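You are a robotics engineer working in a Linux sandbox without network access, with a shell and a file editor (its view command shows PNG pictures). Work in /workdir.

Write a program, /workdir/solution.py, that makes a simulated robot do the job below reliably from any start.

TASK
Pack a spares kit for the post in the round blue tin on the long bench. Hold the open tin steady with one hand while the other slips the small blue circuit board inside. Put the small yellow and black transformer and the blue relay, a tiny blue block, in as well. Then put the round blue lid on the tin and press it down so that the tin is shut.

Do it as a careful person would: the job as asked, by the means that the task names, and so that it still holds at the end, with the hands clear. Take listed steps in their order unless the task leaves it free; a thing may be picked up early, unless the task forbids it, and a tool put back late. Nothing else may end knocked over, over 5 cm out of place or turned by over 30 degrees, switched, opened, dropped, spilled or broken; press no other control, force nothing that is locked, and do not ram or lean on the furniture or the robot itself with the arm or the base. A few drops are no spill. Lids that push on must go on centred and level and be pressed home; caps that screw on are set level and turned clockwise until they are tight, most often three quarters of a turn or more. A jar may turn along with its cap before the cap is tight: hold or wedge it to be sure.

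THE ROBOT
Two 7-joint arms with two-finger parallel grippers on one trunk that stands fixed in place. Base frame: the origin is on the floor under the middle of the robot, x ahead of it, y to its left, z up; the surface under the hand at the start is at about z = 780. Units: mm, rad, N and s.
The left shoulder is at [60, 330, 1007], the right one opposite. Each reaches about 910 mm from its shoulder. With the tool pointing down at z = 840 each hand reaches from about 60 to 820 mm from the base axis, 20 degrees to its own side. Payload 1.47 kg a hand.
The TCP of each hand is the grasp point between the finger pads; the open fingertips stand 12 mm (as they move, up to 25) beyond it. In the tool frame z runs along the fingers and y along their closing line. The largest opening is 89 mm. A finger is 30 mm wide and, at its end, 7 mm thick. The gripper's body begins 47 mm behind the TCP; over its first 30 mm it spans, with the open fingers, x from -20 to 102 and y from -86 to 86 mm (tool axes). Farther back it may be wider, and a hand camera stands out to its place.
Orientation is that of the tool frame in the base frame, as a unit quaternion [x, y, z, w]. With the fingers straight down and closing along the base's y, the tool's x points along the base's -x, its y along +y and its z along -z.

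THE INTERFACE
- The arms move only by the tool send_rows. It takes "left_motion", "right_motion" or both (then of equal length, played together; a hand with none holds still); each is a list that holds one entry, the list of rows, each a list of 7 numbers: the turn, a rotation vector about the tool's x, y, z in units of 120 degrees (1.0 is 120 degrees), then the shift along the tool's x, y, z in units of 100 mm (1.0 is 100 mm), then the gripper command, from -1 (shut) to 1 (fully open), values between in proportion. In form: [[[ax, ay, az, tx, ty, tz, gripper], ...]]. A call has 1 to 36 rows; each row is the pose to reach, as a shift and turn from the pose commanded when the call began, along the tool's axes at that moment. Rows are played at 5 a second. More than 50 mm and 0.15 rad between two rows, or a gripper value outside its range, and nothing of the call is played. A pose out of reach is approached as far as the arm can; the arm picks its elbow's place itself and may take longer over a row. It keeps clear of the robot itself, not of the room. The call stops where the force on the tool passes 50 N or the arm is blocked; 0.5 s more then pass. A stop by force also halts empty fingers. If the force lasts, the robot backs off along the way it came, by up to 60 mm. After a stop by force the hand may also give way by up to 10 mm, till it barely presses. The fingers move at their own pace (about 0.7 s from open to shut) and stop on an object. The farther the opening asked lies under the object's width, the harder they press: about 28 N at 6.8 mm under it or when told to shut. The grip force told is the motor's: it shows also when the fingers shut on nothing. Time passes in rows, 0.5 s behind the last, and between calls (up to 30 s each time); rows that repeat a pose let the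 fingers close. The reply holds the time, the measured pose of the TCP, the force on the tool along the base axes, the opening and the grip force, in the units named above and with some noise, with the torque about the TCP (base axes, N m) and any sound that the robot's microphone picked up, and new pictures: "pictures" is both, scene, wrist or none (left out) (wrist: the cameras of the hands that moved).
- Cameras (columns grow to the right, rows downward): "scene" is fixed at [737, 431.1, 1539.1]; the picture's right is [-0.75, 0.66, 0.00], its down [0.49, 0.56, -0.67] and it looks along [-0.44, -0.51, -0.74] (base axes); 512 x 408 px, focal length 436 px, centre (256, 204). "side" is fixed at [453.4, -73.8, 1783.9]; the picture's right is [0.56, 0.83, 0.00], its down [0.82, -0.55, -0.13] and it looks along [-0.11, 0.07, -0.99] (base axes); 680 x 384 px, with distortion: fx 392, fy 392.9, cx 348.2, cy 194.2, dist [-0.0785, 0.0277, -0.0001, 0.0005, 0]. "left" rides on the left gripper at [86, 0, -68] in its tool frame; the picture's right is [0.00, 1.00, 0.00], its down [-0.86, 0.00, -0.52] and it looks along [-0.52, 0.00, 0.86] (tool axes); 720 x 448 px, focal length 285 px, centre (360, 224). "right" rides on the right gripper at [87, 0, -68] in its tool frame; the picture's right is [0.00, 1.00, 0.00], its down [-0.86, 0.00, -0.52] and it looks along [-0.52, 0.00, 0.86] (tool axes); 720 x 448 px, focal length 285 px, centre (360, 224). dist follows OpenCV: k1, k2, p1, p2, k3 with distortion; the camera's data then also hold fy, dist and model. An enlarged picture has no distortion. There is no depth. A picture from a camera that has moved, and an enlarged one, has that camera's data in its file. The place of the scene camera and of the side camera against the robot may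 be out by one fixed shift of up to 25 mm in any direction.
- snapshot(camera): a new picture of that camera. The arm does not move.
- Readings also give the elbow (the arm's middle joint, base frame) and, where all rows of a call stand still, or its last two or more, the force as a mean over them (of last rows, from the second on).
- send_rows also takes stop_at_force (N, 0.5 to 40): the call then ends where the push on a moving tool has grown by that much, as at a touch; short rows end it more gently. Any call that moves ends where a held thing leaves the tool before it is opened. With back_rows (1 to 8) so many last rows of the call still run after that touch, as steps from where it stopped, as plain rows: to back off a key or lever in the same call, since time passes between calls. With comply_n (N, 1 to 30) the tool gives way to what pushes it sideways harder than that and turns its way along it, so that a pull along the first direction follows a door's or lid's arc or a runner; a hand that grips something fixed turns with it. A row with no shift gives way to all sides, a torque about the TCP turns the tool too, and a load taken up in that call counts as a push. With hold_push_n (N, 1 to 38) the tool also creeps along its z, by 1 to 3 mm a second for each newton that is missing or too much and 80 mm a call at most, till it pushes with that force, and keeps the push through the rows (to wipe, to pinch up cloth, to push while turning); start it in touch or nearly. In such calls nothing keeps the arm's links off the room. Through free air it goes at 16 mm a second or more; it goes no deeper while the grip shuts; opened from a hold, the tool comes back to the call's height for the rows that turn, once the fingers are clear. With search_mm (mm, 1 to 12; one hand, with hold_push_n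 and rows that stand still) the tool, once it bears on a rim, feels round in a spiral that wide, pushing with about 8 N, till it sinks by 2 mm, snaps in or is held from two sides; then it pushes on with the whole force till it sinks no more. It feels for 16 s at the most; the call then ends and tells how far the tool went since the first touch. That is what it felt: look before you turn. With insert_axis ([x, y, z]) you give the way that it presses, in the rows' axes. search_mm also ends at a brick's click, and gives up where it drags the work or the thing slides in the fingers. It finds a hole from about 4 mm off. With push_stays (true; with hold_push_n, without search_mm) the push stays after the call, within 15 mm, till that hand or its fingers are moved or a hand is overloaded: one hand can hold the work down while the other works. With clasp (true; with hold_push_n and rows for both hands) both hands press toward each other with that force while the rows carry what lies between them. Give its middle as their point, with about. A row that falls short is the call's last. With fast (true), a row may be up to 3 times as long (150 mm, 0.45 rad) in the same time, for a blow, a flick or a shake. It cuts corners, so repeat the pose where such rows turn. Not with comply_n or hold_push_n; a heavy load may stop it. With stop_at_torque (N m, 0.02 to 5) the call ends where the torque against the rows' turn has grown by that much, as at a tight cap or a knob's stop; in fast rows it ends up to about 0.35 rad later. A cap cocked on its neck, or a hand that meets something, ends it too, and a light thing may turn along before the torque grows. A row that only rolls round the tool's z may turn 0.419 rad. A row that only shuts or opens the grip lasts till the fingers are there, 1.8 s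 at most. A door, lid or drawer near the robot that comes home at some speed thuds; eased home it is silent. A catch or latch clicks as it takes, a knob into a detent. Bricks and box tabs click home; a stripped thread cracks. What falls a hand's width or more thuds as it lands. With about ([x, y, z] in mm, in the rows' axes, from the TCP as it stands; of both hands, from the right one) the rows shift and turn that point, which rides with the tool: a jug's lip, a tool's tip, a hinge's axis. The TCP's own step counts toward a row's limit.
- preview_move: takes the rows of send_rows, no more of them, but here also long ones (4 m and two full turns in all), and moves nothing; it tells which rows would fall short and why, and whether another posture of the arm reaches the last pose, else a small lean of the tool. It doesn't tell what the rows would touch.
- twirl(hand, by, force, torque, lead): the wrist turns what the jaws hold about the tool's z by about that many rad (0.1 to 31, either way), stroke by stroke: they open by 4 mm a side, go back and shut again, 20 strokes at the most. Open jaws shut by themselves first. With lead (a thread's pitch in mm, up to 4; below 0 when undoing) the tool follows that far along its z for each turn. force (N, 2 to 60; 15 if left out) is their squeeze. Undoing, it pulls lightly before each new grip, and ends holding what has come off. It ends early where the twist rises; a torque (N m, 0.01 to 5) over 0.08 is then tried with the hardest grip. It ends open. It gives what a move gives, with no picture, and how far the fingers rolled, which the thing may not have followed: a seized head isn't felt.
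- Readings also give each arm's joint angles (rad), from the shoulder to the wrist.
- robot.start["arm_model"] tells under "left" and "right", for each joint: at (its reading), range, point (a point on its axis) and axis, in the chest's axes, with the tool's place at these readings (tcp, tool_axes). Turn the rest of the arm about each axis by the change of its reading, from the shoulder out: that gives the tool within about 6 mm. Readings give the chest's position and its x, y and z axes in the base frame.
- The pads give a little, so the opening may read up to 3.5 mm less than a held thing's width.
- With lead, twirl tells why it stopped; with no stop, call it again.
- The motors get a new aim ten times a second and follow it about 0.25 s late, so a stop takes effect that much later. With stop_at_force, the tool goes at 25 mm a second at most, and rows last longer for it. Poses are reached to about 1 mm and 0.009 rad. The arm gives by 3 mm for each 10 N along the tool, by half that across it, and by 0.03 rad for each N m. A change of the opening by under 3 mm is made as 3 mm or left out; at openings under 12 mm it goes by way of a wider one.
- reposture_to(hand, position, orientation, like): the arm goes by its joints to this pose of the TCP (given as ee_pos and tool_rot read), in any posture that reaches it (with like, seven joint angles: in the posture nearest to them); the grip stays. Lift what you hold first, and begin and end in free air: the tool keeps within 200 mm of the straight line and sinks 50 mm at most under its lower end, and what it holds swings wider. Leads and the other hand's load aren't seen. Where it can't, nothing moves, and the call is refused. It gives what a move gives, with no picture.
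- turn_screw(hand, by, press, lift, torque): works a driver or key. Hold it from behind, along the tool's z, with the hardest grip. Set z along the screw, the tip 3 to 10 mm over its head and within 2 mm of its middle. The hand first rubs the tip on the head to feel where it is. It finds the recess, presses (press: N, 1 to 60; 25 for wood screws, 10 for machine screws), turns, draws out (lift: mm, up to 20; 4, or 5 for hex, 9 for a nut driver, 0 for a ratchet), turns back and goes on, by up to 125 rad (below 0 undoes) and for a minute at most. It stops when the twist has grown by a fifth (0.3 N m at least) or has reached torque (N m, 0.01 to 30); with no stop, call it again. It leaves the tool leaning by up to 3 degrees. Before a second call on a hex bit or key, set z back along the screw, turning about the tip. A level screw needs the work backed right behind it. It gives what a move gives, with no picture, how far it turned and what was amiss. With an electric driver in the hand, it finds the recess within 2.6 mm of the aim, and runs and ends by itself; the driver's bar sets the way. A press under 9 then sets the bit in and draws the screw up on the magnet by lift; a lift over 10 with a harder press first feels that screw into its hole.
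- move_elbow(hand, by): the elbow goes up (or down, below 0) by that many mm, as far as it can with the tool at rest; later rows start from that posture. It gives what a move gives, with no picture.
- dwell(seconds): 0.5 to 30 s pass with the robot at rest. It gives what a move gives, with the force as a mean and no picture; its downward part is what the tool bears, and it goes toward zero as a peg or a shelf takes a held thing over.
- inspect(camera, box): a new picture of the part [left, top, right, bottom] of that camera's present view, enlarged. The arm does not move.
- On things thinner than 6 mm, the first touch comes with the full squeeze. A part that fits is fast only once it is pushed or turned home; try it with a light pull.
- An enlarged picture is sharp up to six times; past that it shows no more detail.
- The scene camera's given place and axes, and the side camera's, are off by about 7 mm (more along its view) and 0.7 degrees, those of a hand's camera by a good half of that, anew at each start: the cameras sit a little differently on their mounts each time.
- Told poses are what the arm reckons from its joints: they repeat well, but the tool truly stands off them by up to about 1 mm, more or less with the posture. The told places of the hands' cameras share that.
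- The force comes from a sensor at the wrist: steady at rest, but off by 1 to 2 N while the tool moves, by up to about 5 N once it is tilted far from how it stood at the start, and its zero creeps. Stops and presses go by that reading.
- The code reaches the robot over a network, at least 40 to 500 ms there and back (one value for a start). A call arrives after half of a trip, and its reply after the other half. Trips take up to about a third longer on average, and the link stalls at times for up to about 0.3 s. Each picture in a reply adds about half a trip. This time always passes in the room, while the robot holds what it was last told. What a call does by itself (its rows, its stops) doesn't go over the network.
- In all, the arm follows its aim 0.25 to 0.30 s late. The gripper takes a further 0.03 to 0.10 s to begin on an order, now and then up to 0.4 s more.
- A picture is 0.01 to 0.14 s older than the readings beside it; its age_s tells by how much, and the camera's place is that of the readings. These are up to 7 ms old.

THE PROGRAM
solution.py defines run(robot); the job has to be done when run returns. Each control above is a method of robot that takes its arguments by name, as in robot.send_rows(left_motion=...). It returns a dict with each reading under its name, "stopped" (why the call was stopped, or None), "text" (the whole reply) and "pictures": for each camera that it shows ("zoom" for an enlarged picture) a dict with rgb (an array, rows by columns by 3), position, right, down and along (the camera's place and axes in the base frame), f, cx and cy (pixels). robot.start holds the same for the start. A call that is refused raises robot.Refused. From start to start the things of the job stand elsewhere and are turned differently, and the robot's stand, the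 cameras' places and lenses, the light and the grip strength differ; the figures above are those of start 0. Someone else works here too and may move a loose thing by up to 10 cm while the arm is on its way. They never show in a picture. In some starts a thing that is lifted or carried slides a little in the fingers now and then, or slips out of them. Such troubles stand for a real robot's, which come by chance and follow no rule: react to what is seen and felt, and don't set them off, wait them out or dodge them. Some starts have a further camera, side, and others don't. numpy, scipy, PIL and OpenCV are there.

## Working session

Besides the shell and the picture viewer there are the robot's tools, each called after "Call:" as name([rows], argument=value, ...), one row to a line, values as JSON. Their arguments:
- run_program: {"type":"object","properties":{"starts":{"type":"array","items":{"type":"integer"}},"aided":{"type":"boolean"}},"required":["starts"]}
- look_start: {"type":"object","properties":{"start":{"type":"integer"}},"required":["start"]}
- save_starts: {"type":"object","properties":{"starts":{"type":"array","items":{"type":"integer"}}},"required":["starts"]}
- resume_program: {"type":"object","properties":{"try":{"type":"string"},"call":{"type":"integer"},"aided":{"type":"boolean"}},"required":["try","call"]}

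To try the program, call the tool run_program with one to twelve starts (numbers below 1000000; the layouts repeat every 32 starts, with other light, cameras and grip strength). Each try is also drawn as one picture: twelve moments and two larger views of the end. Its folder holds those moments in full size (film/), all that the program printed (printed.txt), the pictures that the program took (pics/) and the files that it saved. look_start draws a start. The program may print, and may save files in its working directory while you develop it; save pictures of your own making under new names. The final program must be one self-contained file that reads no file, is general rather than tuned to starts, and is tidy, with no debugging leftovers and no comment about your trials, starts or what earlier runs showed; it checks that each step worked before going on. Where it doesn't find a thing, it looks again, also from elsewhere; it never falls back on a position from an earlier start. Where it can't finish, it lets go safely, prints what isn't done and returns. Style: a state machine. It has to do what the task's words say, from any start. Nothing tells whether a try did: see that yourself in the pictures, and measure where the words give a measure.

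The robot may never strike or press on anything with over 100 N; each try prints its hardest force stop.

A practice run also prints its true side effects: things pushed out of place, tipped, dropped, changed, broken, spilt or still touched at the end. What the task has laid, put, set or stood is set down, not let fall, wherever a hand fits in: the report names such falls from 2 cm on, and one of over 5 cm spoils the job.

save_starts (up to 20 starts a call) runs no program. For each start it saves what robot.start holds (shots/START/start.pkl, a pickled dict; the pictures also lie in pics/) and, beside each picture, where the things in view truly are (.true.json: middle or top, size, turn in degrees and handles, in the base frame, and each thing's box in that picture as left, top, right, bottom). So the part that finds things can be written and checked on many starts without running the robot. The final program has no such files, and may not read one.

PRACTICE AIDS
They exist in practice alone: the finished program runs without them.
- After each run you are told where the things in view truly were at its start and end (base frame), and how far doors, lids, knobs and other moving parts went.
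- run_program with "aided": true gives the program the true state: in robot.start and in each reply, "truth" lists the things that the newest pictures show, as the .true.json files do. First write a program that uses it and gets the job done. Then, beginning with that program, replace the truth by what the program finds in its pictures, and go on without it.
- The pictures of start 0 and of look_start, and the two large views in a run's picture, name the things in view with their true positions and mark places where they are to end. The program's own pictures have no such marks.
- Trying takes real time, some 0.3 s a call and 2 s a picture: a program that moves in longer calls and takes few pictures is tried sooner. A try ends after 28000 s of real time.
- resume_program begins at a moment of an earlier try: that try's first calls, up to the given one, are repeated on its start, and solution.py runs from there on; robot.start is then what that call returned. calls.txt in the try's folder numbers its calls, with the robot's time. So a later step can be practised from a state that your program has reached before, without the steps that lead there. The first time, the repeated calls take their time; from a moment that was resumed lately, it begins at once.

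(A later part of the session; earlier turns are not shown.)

```bash
cd /workdir && ls && cat mk.sh && cat src/a_head.py src/b_view.py
```

```text
__pycache__
dev
mk.sh
mont.py
pics
runs
shots
solution.py
src
start0
tab.py
v
#!/bin/bash
cd /workdir
if [ "$1" = final ]; then cat src/*.py > solution.py; else cat src/*.py dev/hook.py > solution.py; fi
python -m py_compile solution.py && wc -l solution.py; python -m pyflakes solution.py 2>/dev/null
"""Pack a spares kit into the round blue tin and shut it.

A state machine drives the job: survey the bench, calibrate both hand cameras on
the tin's rim, then for each part look, pick and set down (the board with the
other hand holding the tin's wall), check the contents, hook the lid on and
press it home.  Units are mm, rad and N, in the robot's base frame.
"""
import re
from dataclasses import dataclass, replace
from functools import cache
from itertools import product

import cv2
import numpy as np
from scipy.ndimage import gaussian_filter1d, map_coordinates
from scipy.optimize import least_squares
from scipy.signal import fftconvolve
from scipy.spatial.transform import Rotation

# ---------------------------------------------------------------- dimensions

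BENCH = 780.0
TIN_RADIUS, TIN_INNER, RIM, TIN_FLOOR = 98.0, 93.0, BENCH + 85.0, BENCH + 4.0
RIM_LINE = 97.5                 # radius of the bright line on top of the wall
LID_RADIUS, LID_EDGE, LID_TOP, KNOB_TOP = 101.0, 13.0, 19.0, 34.0
KNOB_WIDTH = 22.0
LID_SEAT = RIM - 14.5           # height of the skirt's lower edge on the shut tin
PART_SIZE = {"board": (100.0, 60.0, 12.0), "transformer": (42.0, 34.0, 30.0),
             "relay": (28.0, 16.0, 20.0), "pot": (76.0, 76.0, 100.0)}

SHOULDER = {"left": np.array([60.0, 330.0, 1007.0]), "right": np.array([60.0, -330.0, 1007.0])}
SIDE = {"left": 1.0, "right": -1.0}
OTHER = {"left": "right", "right": "left"}
OPEN, RELEASE = 89.0, 9.0        # the widest opening, and how much the fingers open to let go
UP = np.array([0.0, 0.0, 1.0])


# ------------------------------------------------------------------ geometry

def wrap(angle):
    return (angle + np.pi) % (2 * np.pi) - np.pi


def heading(angle):
    return np.array([np.cos(angle), np.sin(angle)])


def at(xy, z):
    return np.array([xy[0], xy[1], z], float)


def turn(rotvec):
    return Rotation.from_rotvec(rotvec).as_matrix()


def tool_axes(yaw, pitch=0.0, roll=0.0):
    """Tool frame that points down with its camera side toward `yaw`; pitch lifts the camera."""
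    return Rotation.from_euler("ZYX", [yaw, -pitch, roll]).as_matrix() @ np.diag([1.0, -1.0, -1.0])


def tool_angles(axes):
    yaw, pitch, roll = Rotation.from_matrix(axes @ np.diag([1.0, -1.0, -1.0])).as_euler("ZYX")
    return np.array([yaw, -pitch, roll])


def azimuth(side, point):
    """Direction from a shoulder to a point; the wrist's roll is centred on it."""
    return float(np.arctan2(point[1] - SHOULDER[side][1], point[0] - SHOULDER[side][0]))


def tip_length(gap):
    """How far the fingertips stand beyond the TCP at this opening."""
    return float(np.sqrt(55.0 ** 2 - (gap / 2 - 9.0) ** 2) - 30.0)


def hand_boxes(gap):
    """The hand as boxes (x, y, z ranges) in the tool frame: fingers and links, then the rest."""
    half, tip = gap / 2, tip_length(gap)
    fingers = [((-15, 15), (half, half + 7), (tip - 8, tip)),
               ((-16, 16), (half, half + 13), (tip - 45, tip - 8)),
               ((-13, 13), (half, half + 32), (tip - 90, tip - 45)),
               ((-5, 5), (half, 58 + gap / 3), (tip - 95, tip - 60))]
    fingers += [(x, (-y[1], -y[0]), z) for x, y, z in fingers]
    body = [((-21, 21), (-46, 46), (-62, -46)), ((-27, 27), (-52, 52), (-90, -62)),
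            ((-38, 38), (-54, 54), (-200, -90)), ((-57, -30), (-16, 16), (-126, -78)),
            ((76, 108), (-18, 18), (-102, -63)), ((38, 80), (-8, 8), (-130, -88))]
    return fingers, body


def box_corners(box):
    return np.array([[x, y, z] for x in box[0] for y in box[1] for z in box[2]], float)


# -------------------------------------------------------------------- vision

class View:
    """One picture of a hand camera, with that camera's mount correction applied."""

    def __init__(self, picture, mount, tool_position, tool_rotation, gap):
        self.rgb = np.asarray(picture["rgb"], np.float32)
        self.f, self.centre = float(picture["f"]), np.array([picture["cx"], picture["cy"]]) - 0.5
        if picture.get("dist") is not None:
            lens = np.array([[self.f, 0, self.centre[0]], [0, picture.get("fy", self.f), self.centre[1]], [0, 0, 1]])
            plain = np.array([[self.f, 0, self.centre[0]], [0, self.f, self.centre[1]], [0, 0, 1]])
            self.rgb = cv2.undistort(self.rgb, lens, np.asarray(picture["dist"], float), None, plain)
        self.told_position = np.asarray(picture["position"], float)
        self.told_axes = np.column_stack([picture["right"], picture["down"], picture["along"]])
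        self.tool_position, self.tool_rotation = tool_position, tool_rotation
        self.correct(mount)
        self.clear = self._clear_of_fingers(gap, 7.0 if not np.any(mount) else 2.5)
        self.blue, self.vivid_blue, self.yellow, self.light = self._colours()

    def correct(self, mount):
        self.position = self.told_position + self.told_axes @ mount[:3]
        self.axes = self.told_axes @ turn(mount[3:])

    def project(self, points):
        local = (np.asarray(points) - self.position) @ self.axes
        depth = np.maximum(local[..., 2:], 1e-3)
        return local[..., :2] / depth * self.f + self.centre

    def rays(self, pixels):
        flat = (np.asarray(pixels, float) - self.centre) / self.f
        return np.concatenate([flat, np.ones(flat.shape[:-1] + (1,))], -1) @ self.axes.T

    def on_plane(self, pixels, z):
        """Where the rays through these pixels meet a level plane, as x and y."""
        rays = self.rays(pixels)
        return self.position[:2] + rays[..., :2] * (z - self.position[2]) / np.minimum(rays[..., 2:], -1e-3)

    def sample(self, image, pixels):
        return map_coordinates(image, [pixels[..., 1], pixels[..., 0]], order=1, cval=0.0)

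    def sees(self, points):
        return self.sample(self.clear, self.project(points)) > 0.99

    def plan(self, images, z, corner, shape, step):
        """The images as seen from straight above on a level plane; rows run along x."""
        x, y = np.meshgrid(corner[0] + step * np.arange(shape[0]), corner[1] + step * np.arange(shape[1]),
                           indexing="ij")
        pixels = np.clip(self.project(np.stack([x, y, np.full_like(x, z)], -1)), -10, 2000).astype(np.float32)
        return [cv2.remap(image, pixels[..., 0], pixels[..., 1], cv2.INTER_LINEAR) for image in images]

    def _clear_of_fingers(self, gap, margin):
        clear = np.ones(self.rgb.shape[:2], np.float32)
        for box in hand_boxes(gap)[0] + [((-27, 27), (-52, 52), (-60, -46))]:
            corners = box_corners([(low - margin, high + margin) for low, high in box])
            pixels = np.clip(self.project(corners @ self.tool_rotation.T + self.tool_position), -3000, 3000)
            cv2.fillConvexPoly(clear, cv2.convexHull(pixels.astype(np.int32)), 0.0)
        clear[[0, 1, -2, -1], :] = 0.0
        clear[:, [0, 1, -2, -1]] = 0.0
        return clear

    def _colours(self):
        """Blueness (also with shadows played down), yellowness and brightness, against the bench's grey."""
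        smooth = cv2.GaussianBlur(self.rgb, (0, 0), 0.7)
        pixels = smooth[::4, ::4][self.clear[::4, ::4] > 0]
        greys = pixels[(np.ptp(pixels, axis=1) < 0.42 * pixels.max(1)) & (pixels.max(1) > 25) & (pixels.max(1) < 240)]
        cast = np.median(greys / greys.mean(1, keepdims=True), 0) if len(greys) > 200 else np.ones(3)
        red, green, blue = np.moveaxis(smooth / np.clip(cast, 0.85, 1.15).astype(np.float32), -1, 0)
        return ((blue - red) / (blue + red + 25), (blue - red) / (blue + red + 250),
                (np.minimum(red, green) - blue) / (green + blue + 40), self.rgb.mean(-1))


@dataclass
class Circle:
    xy: np.ndarray
    radius: float
    support: float              # the share of the whole outline that was seen and fits
    pixels: np.ndarray


SEARCH_CORNER, SEARCH_SHAPE, SEARCH_STEP = (30.0, -660.0), (300, 440), 3.0


def disc(radius, step):
    span = np.arange(-int(radius / step) - 2, int(radius / step) + 3) * step
    return np.meshgrid(span, span, indexing="ij")


def best_cell(score):
    cell = np.unravel_index(np.argmax(score), score.shape)
    return np.array(SEARCH_CORNER) + SEARCH_STEP * np.array(cell), float(score[cell])


def outline_peaks(view, outline, reach, response):
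    """For each point of a closed outline in the picture, the strongest response across it."""
    tangent = np.roll(outline, -1, 0) - np.roll(outline, 1, 0)
    tangent /= np.linalg.norm(tangent, axis=1, keepdims=True) + 1e-9
    normal = tangent[:, ::-1] * [1, -1]
    normal *= np.sign(np.median(np.sum(normal * (outline - np.median(outline, 0)), 1)))
    offsets = np.arange(-reach - 4, reach + 4.01, 0.25)
    lines = outline[:, None] + offsets[None, :, None] * normal[:, None]
    strength = response([lines + shift * tangent[:, None] for shift in (-1.5, -0.5, 0.5, 1.5)])[:, 16:-16]
    peak = np.argmax(strength, 1)
    index = np.arange(len(outline))
    found = lines[index, peak + 16]
    usable = (peak > 0) & (peak < strength.shape[1] - 1) & (view.sample(view.clear, found) > 0.99)
    return found, strength[index, peak] * usable


def ring(xy, radius, z, count=180):
    angles = np.linspace(0, 2 * np.pi, count, endpoint=False)
    return np.column_stack([xy[0] + radius * np.cos(angles), xy[1] + radius * np.sin(angles), np.full(count, z)])


def consensus_circle(points, radius, slack, tolerance):
    """The circle of about this radius that most of the points lie on."""
    trios = points[np.random.default_rng(0).integers(len(points), size=(300, 3))]
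    matrix = np.concatenate([2 * trios, np.ones((len(trios), 3, 1))], -1)
    keep = np.abs(np.linalg.det(matrix)) > 1000
    solved = np.linalg.solve(matrix[keep], np.sum(trios[keep] ** 2, -1)[..., None])[..., 0]
    radii = np.sqrt(np.maximum(solved[:, 2] + np.sum(solved[:, :2] ** 2, 1), 0))
    misses = np.abs(np.linalg.norm(points - solved[:, None, :2], axis=-1) - radii[:, None])
    votes = np.sum(misses < tolerance, 1) * (np.abs(radii - radius) < slack)
    if not len(votes) or votes.max() < 20:
        return None
    best = np.argmax(votes)
    return np.array([*solved[best, :2], radii[best]])


def trace_rim(view, guess):
    """Fit the thin bright line on top of the tin's wall, starting from a rough centre."""
    def ridge(lines):
        level = gaussian_filter1d(np.mean([view.sample(view.light, line) for line in lines], 0), 1.5, axis=1)
        inner, outer = np.roll(level, 10, 1), np.roll(level, -10, 1)
        return np.where(level > np.maximum(inner, outer), level - (inner + outer) / 2, 0.0)

    scale = (view.position[2] - RIM) / view.f
    circle = np.array([*guess, RIM_LINE])
    for reach in (round(9 / scale), 2.5):
        pixels, strength = outline_peaks(view, view.project(ring(circle, circle[2], RIM)), reach, ridge)
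        pixels = pixels[strength > 10]
        if len(pixels) < 30:
            return None
        points = view.on_plane(pixels, RIM)
        circle = consensus_circle(points, RIM_LINE, 9.0, 1.2 * scale)
        if circle is None:
            return None
        fit = least_squares(lambda c: np.linalg.norm(points - c[:2], axis=1) - c[2], circle,
                            loss="cauchy", f_scale=0.5 * scale)
        circle, good = fit.x, np.abs(fit.fun) < 1.2 * scale
    return Circle(circle[:2], circle[2], good.sum() / 180, pixels[good])


def find_tin(view):
    """The open tin: a ring of the rim's size at the rim's height whose inside is not blue."""
    smooth = cv2.GaussianBlur(view.light, (0, 0), 0.8)
    ridges = np.clip((smooth - cv2.medianBlur(smooth, 5)) / 6, 0, 1) * view.clear
    light, ridges, blue, clear = view.plan([smooth, cv2.dilate(ridges, np.ones((2, 2))), view.blue, view.clear],
                                           RIM, SEARCH_CORNER, SEARCH_SHAPE, SEARCH_STEP)
    slope = cv2.Sobel(light, cv2.CV_32F, 0, 1) + 1j * cv2.Sobel(light, cv2.CV_32F, 1, 0)
    edges = slope ** 2 / (np.abs(slope) ** 2 + 40 ** 2) * cv2.erode(clear, np.ones((3, 3)))
    x, y = disc(RIM_LINE + 6, SEARCH_STEP)
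    band = np.exp(-0.5 * ((np.hypot(x, y) - RIM_LINE) / 2.5) ** 2)
    band /= band.sum()
    inside = np.hypot(x, y) < RIM_LINE - 8
    score = (fftconvolve(edges, band * np.exp(-2j * np.arctan2(y, x)), "same").real + fftconvolve(ridges, band, "same")
             - fftconvolve((blue > 0.25) * 1.0, inside / inside.sum(), "same"))
    circle = trace_rim(view, best_cell(score)[0])
    return circle if circle and circle.support > 0.3 else None


def blue_edge(view):
    def response(lines):
        level = np.mean([view.sample(view.blue, line) for line in lines], 0)
        return -gaussian_filter1d(level, 3.0, axis=1, order=1) * 4
    return response


def lid_miss(view, pixels, centre, axis):
    """How far outside the lid's skirt the rays through these pixels pass."""
    rays, start = view.rays(pixels), view.position - centre
    rise, height = rays @ axis, start @ axis
    across, offset = rays - rise[:, None] * axis, start - height * axis
    nearest = -(across @ offset) / np.maximum(np.sum(across ** 2, 1), 1e-9)
    nearest = np.clip(nearest, (LID_EDGE - height) / rise, -height / rise)
    return np.linalg.norm(offset + nearest[:, None] * across, axis=1) - LID_RADIUS


def lid_outline(view, centre, axis):
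    """The lid's silhouette in the picture: the skirt's lower edge near by, its shoulder elsewhere."""
    frame = Rotation.align_vectors([axis], [UP])[0].as_matrix()
    spokes = ring((0, 0), 1.0, 0.0) @ frame.T
    facing = spokes @ (view.position - centre) > LID_RADIUS
    return view.project(centre + LID_RADIUS * spokes + np.where(facing, 0.0, LID_EDGE)[:, None] * axis)


def trace_lid(view, centre, free):
    """Fit the lid's outline.  It lies level at the given height, or is `free` to sit any way.

    Returns the middle of the skirt's lower edge, the lid's axis and the share of the outline that fits.
    """
    def unpack(p):
        return (centre + p[:3], turn([p[3] / LID_RADIUS, p[4] / LID_RADIUS, 0]) @ UP) if free \
            else (centre + at(p, 0), UP)

    scale = (view.position[2] - centre[2] - LID_EDGE) / view.f
    state = np.zeros(5 if free else 2)
    for reach, softness in ((round(14 / scale), 3.0), (round(5 / scale), 1.0), (3.0, 0.6)):
        pixels, strength = outline_peaks(view, lid_outline(view, *unpack(state)), reach, blue_edge(view))
        pixels = pixels[strength > 0.02]
        if len(pixels) < 30:
            return None
        fit = least_squares(lambda p: np.append(lid_miss(view, pixels, *unpack(p)), 0.02 * p), state,
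                            loss="cauchy", f_scale=softness * max(scale, 0.6))
        state = fit.x
    return *unpack(state), np.sum(np.abs(fit.fun[:len(pixels)]) < 2.0 * max(scale, 0.6)) / 180


def find_lid(view, foot=BENCH):
    """The lid lying level with its skirt at this height: a blue disc with little blue round it."""
    blue, clear = view.plan([np.clip((view.blue - 0.06) / 0.1, 0, 1), view.clear], foot + LID_EDGE / 2,
                            SEARCH_CORNER, SEARCH_SHAPE, SEARCH_STEP)
    x, y = disc(LID_RADIUS + 25, SEARCH_STEP)
    inside, around = np.hypot(x, y) < LID_RADIUS, np.abs(np.hypot(x, y) - LID_RADIUS - 14) < 10
    score = (fftconvolve((2 * blue - 1) * clear, inside / inside.sum(), "same")
             - fftconvolve(blue * clear, around / around.sum(), "same"))
    xy, fill = best_cell(score)
    traced = trace_lid(view, at(xy, foot), False) if fill > 0.4 else None
    return Circle(traced[0][:2], LID_RADIUS, traced[2], None) if traced and traced[2] > 0.35 else None


def solve_mount(views, rims):
    """The camera's shift and turn on its mount that make all these views of the rim agree."""
    spread = np.array([6.0, 6.0, 6.0, 0.01, 0.01, 0.01])

    def misses(p):
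        out = [0.3 * p[:6]]
        for view, rim in zip(views, rims):
            view.correct(p[:6] * spread)
            radial = np.linalg.norm(view.on_plane(rim.pixels, RIM) - p[6:], axis=1) - RIM_LINE
            out.append(radial * 0.15)
        return np.concatenate(out)

    fit = least_squares(misses, [0] * 6 + list(np.mean([rim.xy for rim in rims], 0)))
    mount = fit.x[:6] * spread
    return mount, fit.x[6:], float(np.sqrt(np.mean(misses(fit.x)[6:] ** 2)) / 0.15)
```

```bash
cd /workdir && cat src/c_parts.py src/d_plan.py
```

```text
def solid(x, y, z, bevel=0.0):
    """Corner points of a box with these ranges, its edges cut back by the bevel."""
    corners = box_corners((x, y, z))
    inward = np.sign(corners.mean(0) - corners) * bevel
    return np.concatenate([corners + inward * (1 - axis) for axis in np.eye(3)]) if bevel else corners


def drum(xy, radius, low, high):
    return np.concatenate([ring(xy, radius, low, 48), ring(xy, radius, high, 48)])


# Each part as convex solids about its middle, with whether a solid has the part's colour,
# and the axis along which these solids lie behind one another.
BOARD_FITTINGS = [((-39, -5), (21, 28)), ((5, 39), (21, 28)), ((-46, -10), (0, 12)), ((0, 16), (-8, 8)),
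                  ((-10, 20), (-26, -18)), ((28, 40), (-20, -8))]
PART_MODEL = {
    "board": ([(solid((-50, 50), (-30, 30), (-2, -1)), True)]
              + [(solid(x, y, (-1, 1)), False) for x, y in BOARD_FITTINGS], 2),
    "transformer": ([(solid((-16, 16), (-16.5, -2), (-9, 12), 3.5), True),
                     (solid((-21, 21), (-5.5, 5.5), (-12, 15)), False),
                     (solid((-16, 16), (2, 16.5), (-9, 12), 3.5), True)], 1),
    "relay": ([(solid((-14, 14), (-8, 8), (-10, 10)), True)], 2),
    "pot": ([(drum((0, 0), 37, -50, 50), True)], 2)}
UPRIGHT, ON_SIDE, ON_END, ON_BACK = np.eye(3), turn([np.pi / 2, 0, 0]), turn([0, np.pi / 2, 0]), turn([np.pi, 0, 0])
TOPPLED = {"board": (ON_BACK,), "transformer": (ON_SIDE, ON_END, ON_BACK), "relay": (ON_SIDE, ON_END)}


@dataclass
class Part:
    name: str
    xy: np.ndarray
    yaw: float
    base: float                 # height of what it lies on
    rest: np.ndarray            # which of its sides it lies on
    match: float = 0.0          # how well its outline fits the picture, up to 1
    seen: float = 0.0           # the share of it that was in plain view

    @property
    def size(self):
        return np.abs(self.rest @ PART_SIZE[self.name])

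    @property
    def centre(self):
        return at(self.xy, self.base + self.size[2] / 2)

    def corners(self, margin=0.0):
        half = self.size / 2 + margin
        return self.centre + box_corners(np.column_stack([-half, half])) @ turn([0, 0, self.yaw]).T

    def solids_from(self, eye):
        """Its solids in the base frame, the hindmost first."""
        axes = turn([0, 0, self.yaw]) @ self.rest
        solids, stack = PART_MODEL[self.name]
        level = (eye - self.centre) @ axes[:, stack]
        return [(self.centre + corners @ axes.T, coloured)
                for corners, coloured in sorted(solids, key=lambda s: -abs(s[0][:, stack].mean() - level))]


def paint(image, pixels, value):
    hull = cv2.convexHull(np.round(np.clip(pixels, -4000, 4000) * 16).astype(np.int32))
    cv2.fillConvexPoly(image, hull, value, cv2.LINE_8, 4)


def round_kernel(radius):
    return cv2.getStructuringElement(cv2.MORPH_ELLIPSE, (2 * radius + 1,) * 2)


def part_colour(view, name):
    """The part's colour as a picture, and by how much it has to stand out from its surroundings."""
    return {"board": (view.vivid_blue, 0.04), "relay": (view.vivid_blue, 0.075)}.get(name, (view.yellow, 0.24))


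def fit_part(view, known, part):
    """Slide and turn a part's outline over its colour near where `part` lies; `known` marks the pixels that count."""
    colour, contrast = part_colour(view, part.name)
    reach, z = np.hypot(*part.size[:2]) / 2, part.centre[2]
    step = max(0.7, reach / 45)
    rim, slack = round(4 / step), round(0.5 * reach / step)
    half = round((reach + part.size[2] * 0.7) / step) + rim
    cells, border = 2 * half + 1, slack + 6
    patch, plain = view.plan([colour, known], z, part.xy - step * (half + border), (cells + 2 * border,) * 2, step)
    plain = (plain > 0.99).astype(np.float32)
    if plain.sum() < 100:
        return part
    patch = cv2.morphologyEx(patch, cv2.MORPH_CLOSE, round_kernel(round(2.2 / step)))
    evidence = np.clip((patch - np.median(patch[plain > 0]) - contrast) * 2.5 / contrast, -1, 1) * plain

    def best_shift(trial, slack):
        inside = np.zeros((2 * cells, 2 * cells), np.uint8)
        for corners, coloured in trial.solids_from(view.position):
            flat = view.on_plane(view.project(corners), z) - trial.xy
            paint(inside, (2 * (flat / step + half) + 0.5)[:, ::-1], 255 * coloured)
        inside = cv2.resize(inside, (cells, cells), interpolation=cv2.INTER_AREA).astype(np.float32) / 255
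        around = cv2.dilate(inside, round_kernel(rim)) - inside
        inside, around = inside / max(inside.sum(), 1), around / max(around.sum(), 1)
        first = np.round((trial.xy - part.xy) / step).astype(int) + border - slack
        window = tuple(slice(start, start + cells + 2 * slack) for start in first)
        scores = cv2.matchTemplate(evidence[window], (inside - around) / 2, cv2.TM_CCORR)
        row, column = np.unravel_index(np.argmax(scores), scores.shape)
        return replace(trial, xy=trial.xy + step * (np.array([row, column]) - slack), match=float(scores[row, column]),
                       seen=float(np.sum(inside * plain[window][row:row + cells, column:column + cells])))

    best = part
    for turns, shift in ((np.arange(0, 360 if part.name == "board" else 180, 12), slack),
                         (np.arange(-8, 9, 4), 4), (np.arange(-3, 4, 1.5), 2)):
        best = max((best_shift(replace(best, yaw=best.yaw + angle), shift) for angle in np.radians(turns)),
                   key=lambda trial: trial.match)
    return best


def colour_patches(view, mask, z, bridge):
    """Middles and areas of a mask's patches on a level plane, with gaps of `bridge` closed."""
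    step = SEARCH_STEP / 2
    plan = view.plan([mask.astype(np.float32)], z, SEARCH_CORNER, [2 * cells for cells in SEARCH_SHAPE], step)[0]
    plan = cv2.morphologyEx((plan > 0.5).astype(np.uint8), cv2.MORPH_CLOSE, round_kernel(round(bridge / 2 / step)))
    _, _, stats, middles = cv2.connectedComponentsWithStats(plan)
    return np.array(SEARCH_CORNER) + step * middles[1:, ::-1], stats[1:, cv2.CC_STAT_AREA] * step ** 2


def find_part(view, name, known, base=BENCH, rests=(UPRIGHT,)):
    """The best match for a part lying at this height, among the patches of its colour and about its size."""
    colour, contrast = part_colour(view, name)
    length, width, height = PART_SIZE[name]
    middles, areas = colour_patches(view, (colour > max(contrast, 0.075)) & (known > 0), base + height / 2,
                                    {"board": 8, "transformer": 16}.get(name, 3))
    misfit = np.abs(np.log(areas / (length * width)))
    fits = [fit_part(view, known, Part(name, middles[index], 0.0, base, rest))
            for index in np.argsort(misfit)[:5] if misfit[index] < 1.6 for rest in rests]
    return max(fits, key=lambda part: part.match, default=None)


# ------------------------------------------------------------------- planning

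ROLL_LIMIT = np.radians(160)
HOLD_RADIUS, HOLD_HEIGHT, HOLD_OPENING = 95.5, RIM + 3.0, 30.0
WORK_MIDDLE = np.array([550.0, 0.0])
HOVER = RIM + 55.0              # an empty hand clears everything on the bench at this height


def reach_margin(side, position, angles):
    """How much farther the arm could stretch at this pose; below zero it is out of reach."""
    if abs(wrap(angles[0] - azimuth(side, position))) > ROLL_LIMIT:
        return -100.0
    down = tool_axes(*angles)[:, 2]
    wrist = position - 247.0 * down - SHOULDER[side]
    height = wrist @ down
    return 642.0 - float(np.hypot(height, np.linalg.norm(wrist - height * down) - 76.0))


def within_reach(side, position, angles):
    """The pose drawn in toward the shoulder as far as it takes to reach it."""
    position = np.array(position, float)
    for _ in range(4):
        position[:2] += heading(azimuth(side, position)) * min(reach_margin(side, position, angles) - 5.0, 0.0)
    return position


def underside(box, spacing=8.0):
    x, y = (np.linspace(low, high, int(np.ceil((high - low) / spacing)) + 1) for low, high in box[:2])
    return np.array([[a, b, box[2][1]] for a in x for b in y])


@cache
def hand_points(gap):
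    fingers, body = hand_boxes(gap)
    return np.concatenate([underside(box) for box in fingers] + [underside(box, 16.0) for box in body])


@dataclass
class Obstacle:
    """A rounded rectangle that stands up to `top`; a hollow one fills everything outside it."""
    xy: np.ndarray
    top: float
    radius: float = 0.0
    half: tuple = (0.0, 0.0)
    yaw: float = 0.0
    hollow: bool = False

    def clearance(self, points):
        """The room that these points keep coming straight down; height is surer and counts more."""
        beyond = np.abs((points[..., :2] - self.xy) @ turn([0, 0, self.yaw])[:2, :2]) - self.half
        distance = np.linalg.norm(np.maximum(beyond, 0), axis=-1) + np.minimum(beyond.max(-1), 0) - self.radius
        return np.maximum(-distance if self.hollow else distance, 2.5 * (points[..., 2] - self.top)).min(-1)


def part_obstacle(part):
    if part.name == "pot":
        return Obstacle(part.xy, part.base + part.size[2], part.size[0] / 2 + 4)
    pins = 5.0 if part.name == "relay" else 0.0
    return Obstacle(part.xy, part.base + part.size[2], 0.0, (part.size[0] / 2 + pins, part.size[1] / 2), part.yaw)


def hand_obstacles(position, yaw, gap):
    fingers, body = hand_boxes(gap)
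    return [Obstacle((position + tool_axes(yaw) @ np.mean(box, 1))[:2], position[2] - box[2][0], 0.0,
                     tuple(np.ptp(box[:2], axis=1) / 2), yaw) for box in fingers + body]


def clearance(points, obstacles):
    return np.min([obstacle.clearance(points) for obstacle in obstacles] + [np.full(points.shape[:-2], 99.0)], 0)


@dataclass
class Grasp:
    side: str
    position: np.ndarray
    angles: np.ndarray
    opening: float
    width: float
    load: np.ndarray            # points of the held thing's underside, in the tool frame
    score: float = 0.0
    awkward: bool = False       # too far off centre or too tilted to set the part in the tin

    @property
    def hang(self):
        """How far the load hangs below the TCP."""
        return float(-(self.load @ tool_axes(*self.angles)[2]).min())

    def points(self, gap):
        return np.concatenate([hand_points(gap), self.load])


def plan_grasp(side, part, obstacles):
    """The way of taking a part that leaves the hand most room, or None if it is out of reach."""
    lifts = [1.5] if part.name == "board" else [0.4 * part.size[2], 0.2 * part.size[2]]
    overhang = 7.0 if part.name == "transformer" else 0.0       # lets it go nearer to the tin's wall
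    bottom = part.centre + underside([(-half, half) for half in part.size / 2 * [1, 1, -1]]) @ turn([0, 0, part.yaw]).T
    best = None
    for quarter, pitch, slide in product(range(4), np.radians([0, 12, 24]), range(-28, 29, 7)):
        length, width = part.size[quarter % 2], part.size[1 - quarter % 2]
        if width > OPEN - 15 or abs(slide) > length / 3:
            continue
        angles = np.array([part.yaw + quarter * np.pi / 2, pitch, 0.0])
        axes = tool_axes(*angles)
        awkward = pitch > 0 or abs(slide) > 10
        for lift, spare in product(lifts, (20, 14, 9)):
            tips = at(part.xy + slide * heading(angles[0]), part.base + max(lift, 1.5 + 15 * np.sin(pitch)))
            position = tips - tip_length(width) * axes[:, 2]
            if reach_margin(side, at(position, HOVER), angles) < 0:
                continue
            room = clearance(position + hand_points(width + spare) @ axes.T, obstacles)
            score = (min(room, 12.0) / 2 + min(room, spare / 2) - 0.1 * abs(abs(slide) - overhang) - 10 * pitch
                     - 5 * awkward - 4 * (width > length) - 0.5 * (lift != lifts[0])
                     - 0.5 * abs(wrap(angles[0] - azimuth(side, position))))
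            if best is None or score > best.score:
                best = Grasp(side, position, angles, width + spare, width, (bottom - position) @ axes, score, awkward)
    return best


def plan_shift(grasp, obstacles):
    """Tool position for setting an awkwardly held part down in the open, nearer to the robot's middle."""
    shifts = np.array([at(distance * heading(angle), 0) for distance in (30, 60, 90, 120)
                       for angle in np.radians(np.arange(0, 360, 20))])
    positions = grasp.position + shifts
    room = clearance(positions[:, None] + grasp.points(grasp.opening) @ tool_axes(*grasp.angles).T, obstacles)
    upright = [azimuth(grasp.side, grasp.position), 0.0, 0.0]
    reach = np.array([reach_margin(grasp.side, at(position, HOVER), upright) for position in positions])
    astray = np.linalg.norm(positions[:, :2] - WORK_MIDDLE, axis=1)
    return positions[np.argmax(np.minimum(room, 35.0) + np.minimum(reach, 25.0) - 0.1 * astray)]


def plan_hold(side, tin, obstacles, keep_from):
    """Where on the rim a hand pinches the tin's wall: on its own side and away from `keep_from`."""
    between = heading(azimuth(side, tin)) - heading(azimuth(OTHER[side], tin))
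    own_side = np.arctan2(-between[1], -between[0])
    best = None
    for swing, camera in product(np.radians(np.arange(-60, 61, 6)), (np.pi / 2, -np.pi / 2)):
        position = at(tin + HOLD_RADIUS * heading(own_side + swing), HOLD_HEIGHT)
        angles = np.array([own_side + swing + camera, 0.0, 0.0])
        points = position + hand_points(HOLD_OPENING) @ tool_axes(*angles).T
        apart = np.linalg.norm(points[:, :2] - keep_from, axis=1).min()
        score = min(clearance(points, obstacles), 15.0) + 0.1 * min(apart, 190.0) - 6 * abs(swing)
        if reach_margin(side, at(position, HOVER), angles) > 0 and (best is None or score > best.score):
            best = Grasp(side, position, angles, HOLD_OPENING, 5.0, np.zeros((1, 3)), score)
    return best


def plan_setting(grasp, tin, obstacles):
    """Tool pose for setting a held part on the tin's floor, off the middle so as to leave room."""
    obstacles = obstacles + [Obstacle(tin, RIM, TIN_INNER, hollow=True)]
    points = grasp.points(grasp.width + RELEASE)
    shifts = np.array([[x, y, 0.0] for x in range(-56, 57, 4) for y in (-8, -4, 0, 4, 8)])
    middle = at(tin, TIN_FLOOR + grasp.hang)
    best = (-np.inf, None, None)
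    for swing in np.radians(np.arange(-150, 151, 10)):
        angles = np.array([azimuth(grasp.side, tin) + swing, 0.0, 0.0])
        axes = tool_axes(*angles)
        positions = middle + shifts @ axes.T
        room = clearance(positions[:, None] + points @ axes.T, obstacles)
        outward = np.linalg.norm(shifts[:, :2] + grasp.load[:, :2].mean(0), axis=1)
        scores = np.minimum(room, 8.0) + 0.05 * np.minimum(room, 20.0) + 0.05 * outward - 0.2 * abs(swing)
        for index in np.argsort(-scores)[:8]:
            if scores[index] > best[0] and reach_margin(grasp.side, positions[index] + 150 * UP, angles) > 0:
                best = (scores[index], positions[index], angles)
    return best[1:]
```

```bash
cd /workdir && cat src/e_arm.py dev/hook.py
```

```text
# --------------------------------------------------------------------- motion

class Setback(Exception):
    """A step didn't work; the message says how."""


class Arm:
    """One arm with its hand and camera.  Orientations are the yaw, pitch and roll of `tool_axes`."""

    def __init__(self, robot, side):
        self.robot, self.side = robot, side
        self.mount = np.zeros(6)
        self.held = None        # the grasp with which it carries something
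        self.sounds = []
        self._read(robot.start)
        self.opening = self.gap

    def _read(self, reply):
        self.position = np.array(reply[f"{self.side}_ee_pos"], float)
        self.axes = Rotation.from_quat(reply[f"{self.side}_tool_rot"]).as_matrix()
        self.force = np.array(reply[f"{self.side}_force"], float)
        self.gap = float(reply[f"{self.side}_finger_gap"])
        self.angles = tool_angles(self.axes)
        wrist = azimuth(self.side, self.position) + SIDE[self.side] * reply[f"{self.side}_joint angles"][6]
        self.angles[0] = wrist + wrap(self.angles[0] - wrist)
        self.sounds += re.findall(r"snap|pop", str(reply.get("heard", "")))
        return reply

    def look(self):
        picture = self.robot.snapshot(camera=self.side)["pictures"][self.side]
        return View(picture, self.mount, self.position, self.axes, self.gap)

    def rest(self):
        """Stand still for a moment; returns the upward force on the tool."""
        self._read(self.robot.dwell(seconds=0.5))
        return self.force[2]

    def play(self, poses, touch=None):
        """Run through poses (position, axes).  Returns whether a force of `touch` ended that early."""
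        for first in range(0, len(poses), 20):
            rows = [[*Rotation.from_matrix(self.axes.T @ axes).as_rotvec() / np.radians(120),
                     *self.axes.T @ (position - self.position) / 100, np.clip(2 * self.opening / OPEN - 1, -1, 1)]
                    for position, axes in poses[first:first + 20]]
            request = {f"{self.side}_motion": [np.array(rows).tolist()], **({"stop_at_force": touch} if touch else {})}
            stopped = self._read(self.robot.send_rows(**request))["stopped"]
            if self.held and self.gap < self.held.width / 2:
                raise Setback("it slipped out of the fingers")
            if stopped and "left the tool" in stopped:
                return self.move(poses[-1][0], tool_angles(poses[-1][1]), 10.0, touch)
            if stopped and touch:
                return True
            if stopped:
                raise Setback(f"the {self.side} arm was stopped: {stopped}")
        return False

    def move(self, position, angles=None, pace=40.0, touch=None):
        """Go in a straight line, `pace` mm a row.  Returns whether a touch ended the move."""
        goal = np.array(self.angles if angles is None else angles, float)
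        if angles is not None:
            ahead = azimuth(self.side, position)
            goal[0] = ahead + wrap(goal[0] - ahead)
        shift, swing = position - self.position, goal - self.angles
        count = int(max(np.linalg.norm(shift) / pace, np.abs(swing).sum() / 0.13)) + 1
        touched = self.play([(self.position + share * shift, tool_axes(*self.angles + share * swing))
                             for share in np.arange(1, count + 1) / count], touch)
        if not touched and np.linalg.norm(position - self.position) > 12:
            raise Setback(f"the {self.side} arm fell short")
        return touched

    def settle(self, position, angles):
        """Take out what a move has left over."""
        for _ in range(2):
            twist = Rotation.from_matrix(self.axes.T @ tool_axes(*angles)).magnitude()
            if np.linalg.norm(position - self.position) > 0.6 or twist > 0.005:
                self.move(position, angles)

    def rise(self, height):
        if self.position[2] < height - 3:
            self.move(at(self.position, height), pace=20.0)

    def travel(self, position, angles, opening=None):
        """Go to a pose above the things on the bench, first rising clear of them."""
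        self.rise(self.safe_height)
        if opening is not None:
            self.opening = opening
        self.move(position, angles, 30.0 if self.held else 40.0)

    @property
    def safe_height(self):
        return HOVER + (self.held.hang - 15.0 if self.held else 0.0)

    def lower(self, position, angles, touch=4.0):
        """Come straight down, ready to stop at a touch.  Returns whether there was one."""
        return self.move(position, angles, 5.0, touch)

    def feel_down(self, expected, angles, touch=3.0):
        """Come down gently on what should be met at the expected position; returns how much higher it was."""
        if not self.lower(expected + 8 * UP, angles):
            self.move(expected - 6 * UP, angles, 1.2, touch)
        return self.position[2] - expected[2]

    def set_fingers(self, opening):
        self.opening = opening
        self.play([(self.position, self.axes)] * 3)

    def let_go(self):
        self.held = None
        self.set_fingers(min(self.gap + RELEASE, OPEN))

    def park(self):
        place = np.array([260.0, 500.0 * SIDE[self.side], 1080.0])
        if np.linalg.norm(place - self.position) > 10:
            self.travel(place, [0.0, 0.0, 0.0], OPEN)


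# ======== dev hook
import pickle as _pk, time as _tm, traceback as _tb
np.set_printoptions(precision=1,suppress=True,linewidth=220)
class _Proxy:
    def __init__(s,r): s._r=r; s.log=[]; s.T={}; s.f=open('dbg.txt','w'); s.state=''; s.job=None; s.n=0; s.st=dict(r.start); s._t(r.start)
    def _t(s,r):
        for t in r.get('truth') or []:
            if t['centre'][2]!=806 or t['centre'][1]>-450: s.T[t['name']]=t
    def say(s,*a): print(*a,file=s.f,flush=True)
    def __getattr__(s,k):
        a=getattr(s._r,k)
        if k in('start','Refused'): return a
        def call(**kw):
            r0=a(**kw); s._t(r0); s.n+=1; s.st.pop('heard',0); s.st.pop('stopped',0); s.st.update(r0); r=s.st
            hs=[h for h in SIDE if h+'_motion' in kw or kw.get('camera')==h] or [s.job.grasp.side if s.job.grasp else 'left']
            h=hs[0]; ang=np.degrees(tool_angles(Rotation.from_quat(r[h+'_tool_rot']).as_matrix()))
            s.say(f"{s.n:3d} {r['clock']:.1f} {k[:5]} {h[0]} n{len(kw.get(h+'_motion',[[]])[0])} f{kw.get('stop_at_force')} p{np.array(r[h+'_ee_pos'])} a{ang} F{np.array(r[h+'_force'])} g{r[h+'_finger_gap']}",r.get('heard',''),r.get('stopped') or '')
            if k=='snapshot':
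                s.log.append(dict(tag=s.state,n=s.n,cam=h,pic=r['pictures'][h],mount=s.job.arms[h].mount.copy(),st={k:v for k,v in r.items() if k not in('pictures','arm_model')}))
                if r.get('truth'): s.say('      truth',[(t['name'][:7],t['centre'],t['yaw'],t['tilt']) for t in r['truth'] if t['name'] in('timing board','transformer','relay','biscuit tin','lid') and t['centre'][1]>-450])
            return r0
        return call
def run(robot):
    p=_Proxy(robot); job=p.job=Job(p); g=globals()
    def wrapstate(name):
        f=getattr(job,name)
        def w(*a,**k):
            p.state=name; p.say('==',name,job.task)
            try: return f(*a,**k)
            except Setback as e: p.say('!! SETBACK',e); raise
        w.__name__=name; setattr(job,name,w)
    for n in 'start choose calibrate plan_board hold_tin plan_part pick_part shift_part place_part check_part pick_lid fit_lid press_lid check_lid recover finish'.split():
        if hasattr(job,n): wrapstate(n)
    def short(x):
        if isinstance(x,Part): return f"{x.name} {x.xy} yaw{np.degrees(x.yaw)%360:.0f} m{x.match:.2f} s{x.seen:.2f} size{x.size}"
        if isinstance(x,Circle): return f"{x.xy} r{x.radius:.1f} s{x.support:.2f}"
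        if isinstance(x,Grasp): return f"{x.side} {x.position} {np.degrees(x.angles)} op{x.opening} w{x.width} sc{x.score:.1f} awk{x.awkward}"
        if isinstance(x,tuple): return ' '.join(short(y) for y in x)
        if isinstance(x,np.ndarray): return np.array2string(x,precision=3 if np.abs(x).max()<=1 else 1)
        return str(x)
    def trace(name):
        f=g[name]
        def w(*a,**k):
            r=f(*a,**k)
            if r is not None: p.say('      ',name,short(r))
            return r
        g[name]=w
    for n in 'find_tin find_lid find_part trace_lid solve_mount plan_grasp plan_hold plan_setting plan_shift'.split(): trace(n)
    try: job.run()
    except Exception: _tb.print_exc(); p.say(_tb.format_exc())
    _pk.dump(p.log,open('log.pkl','wb'))
```

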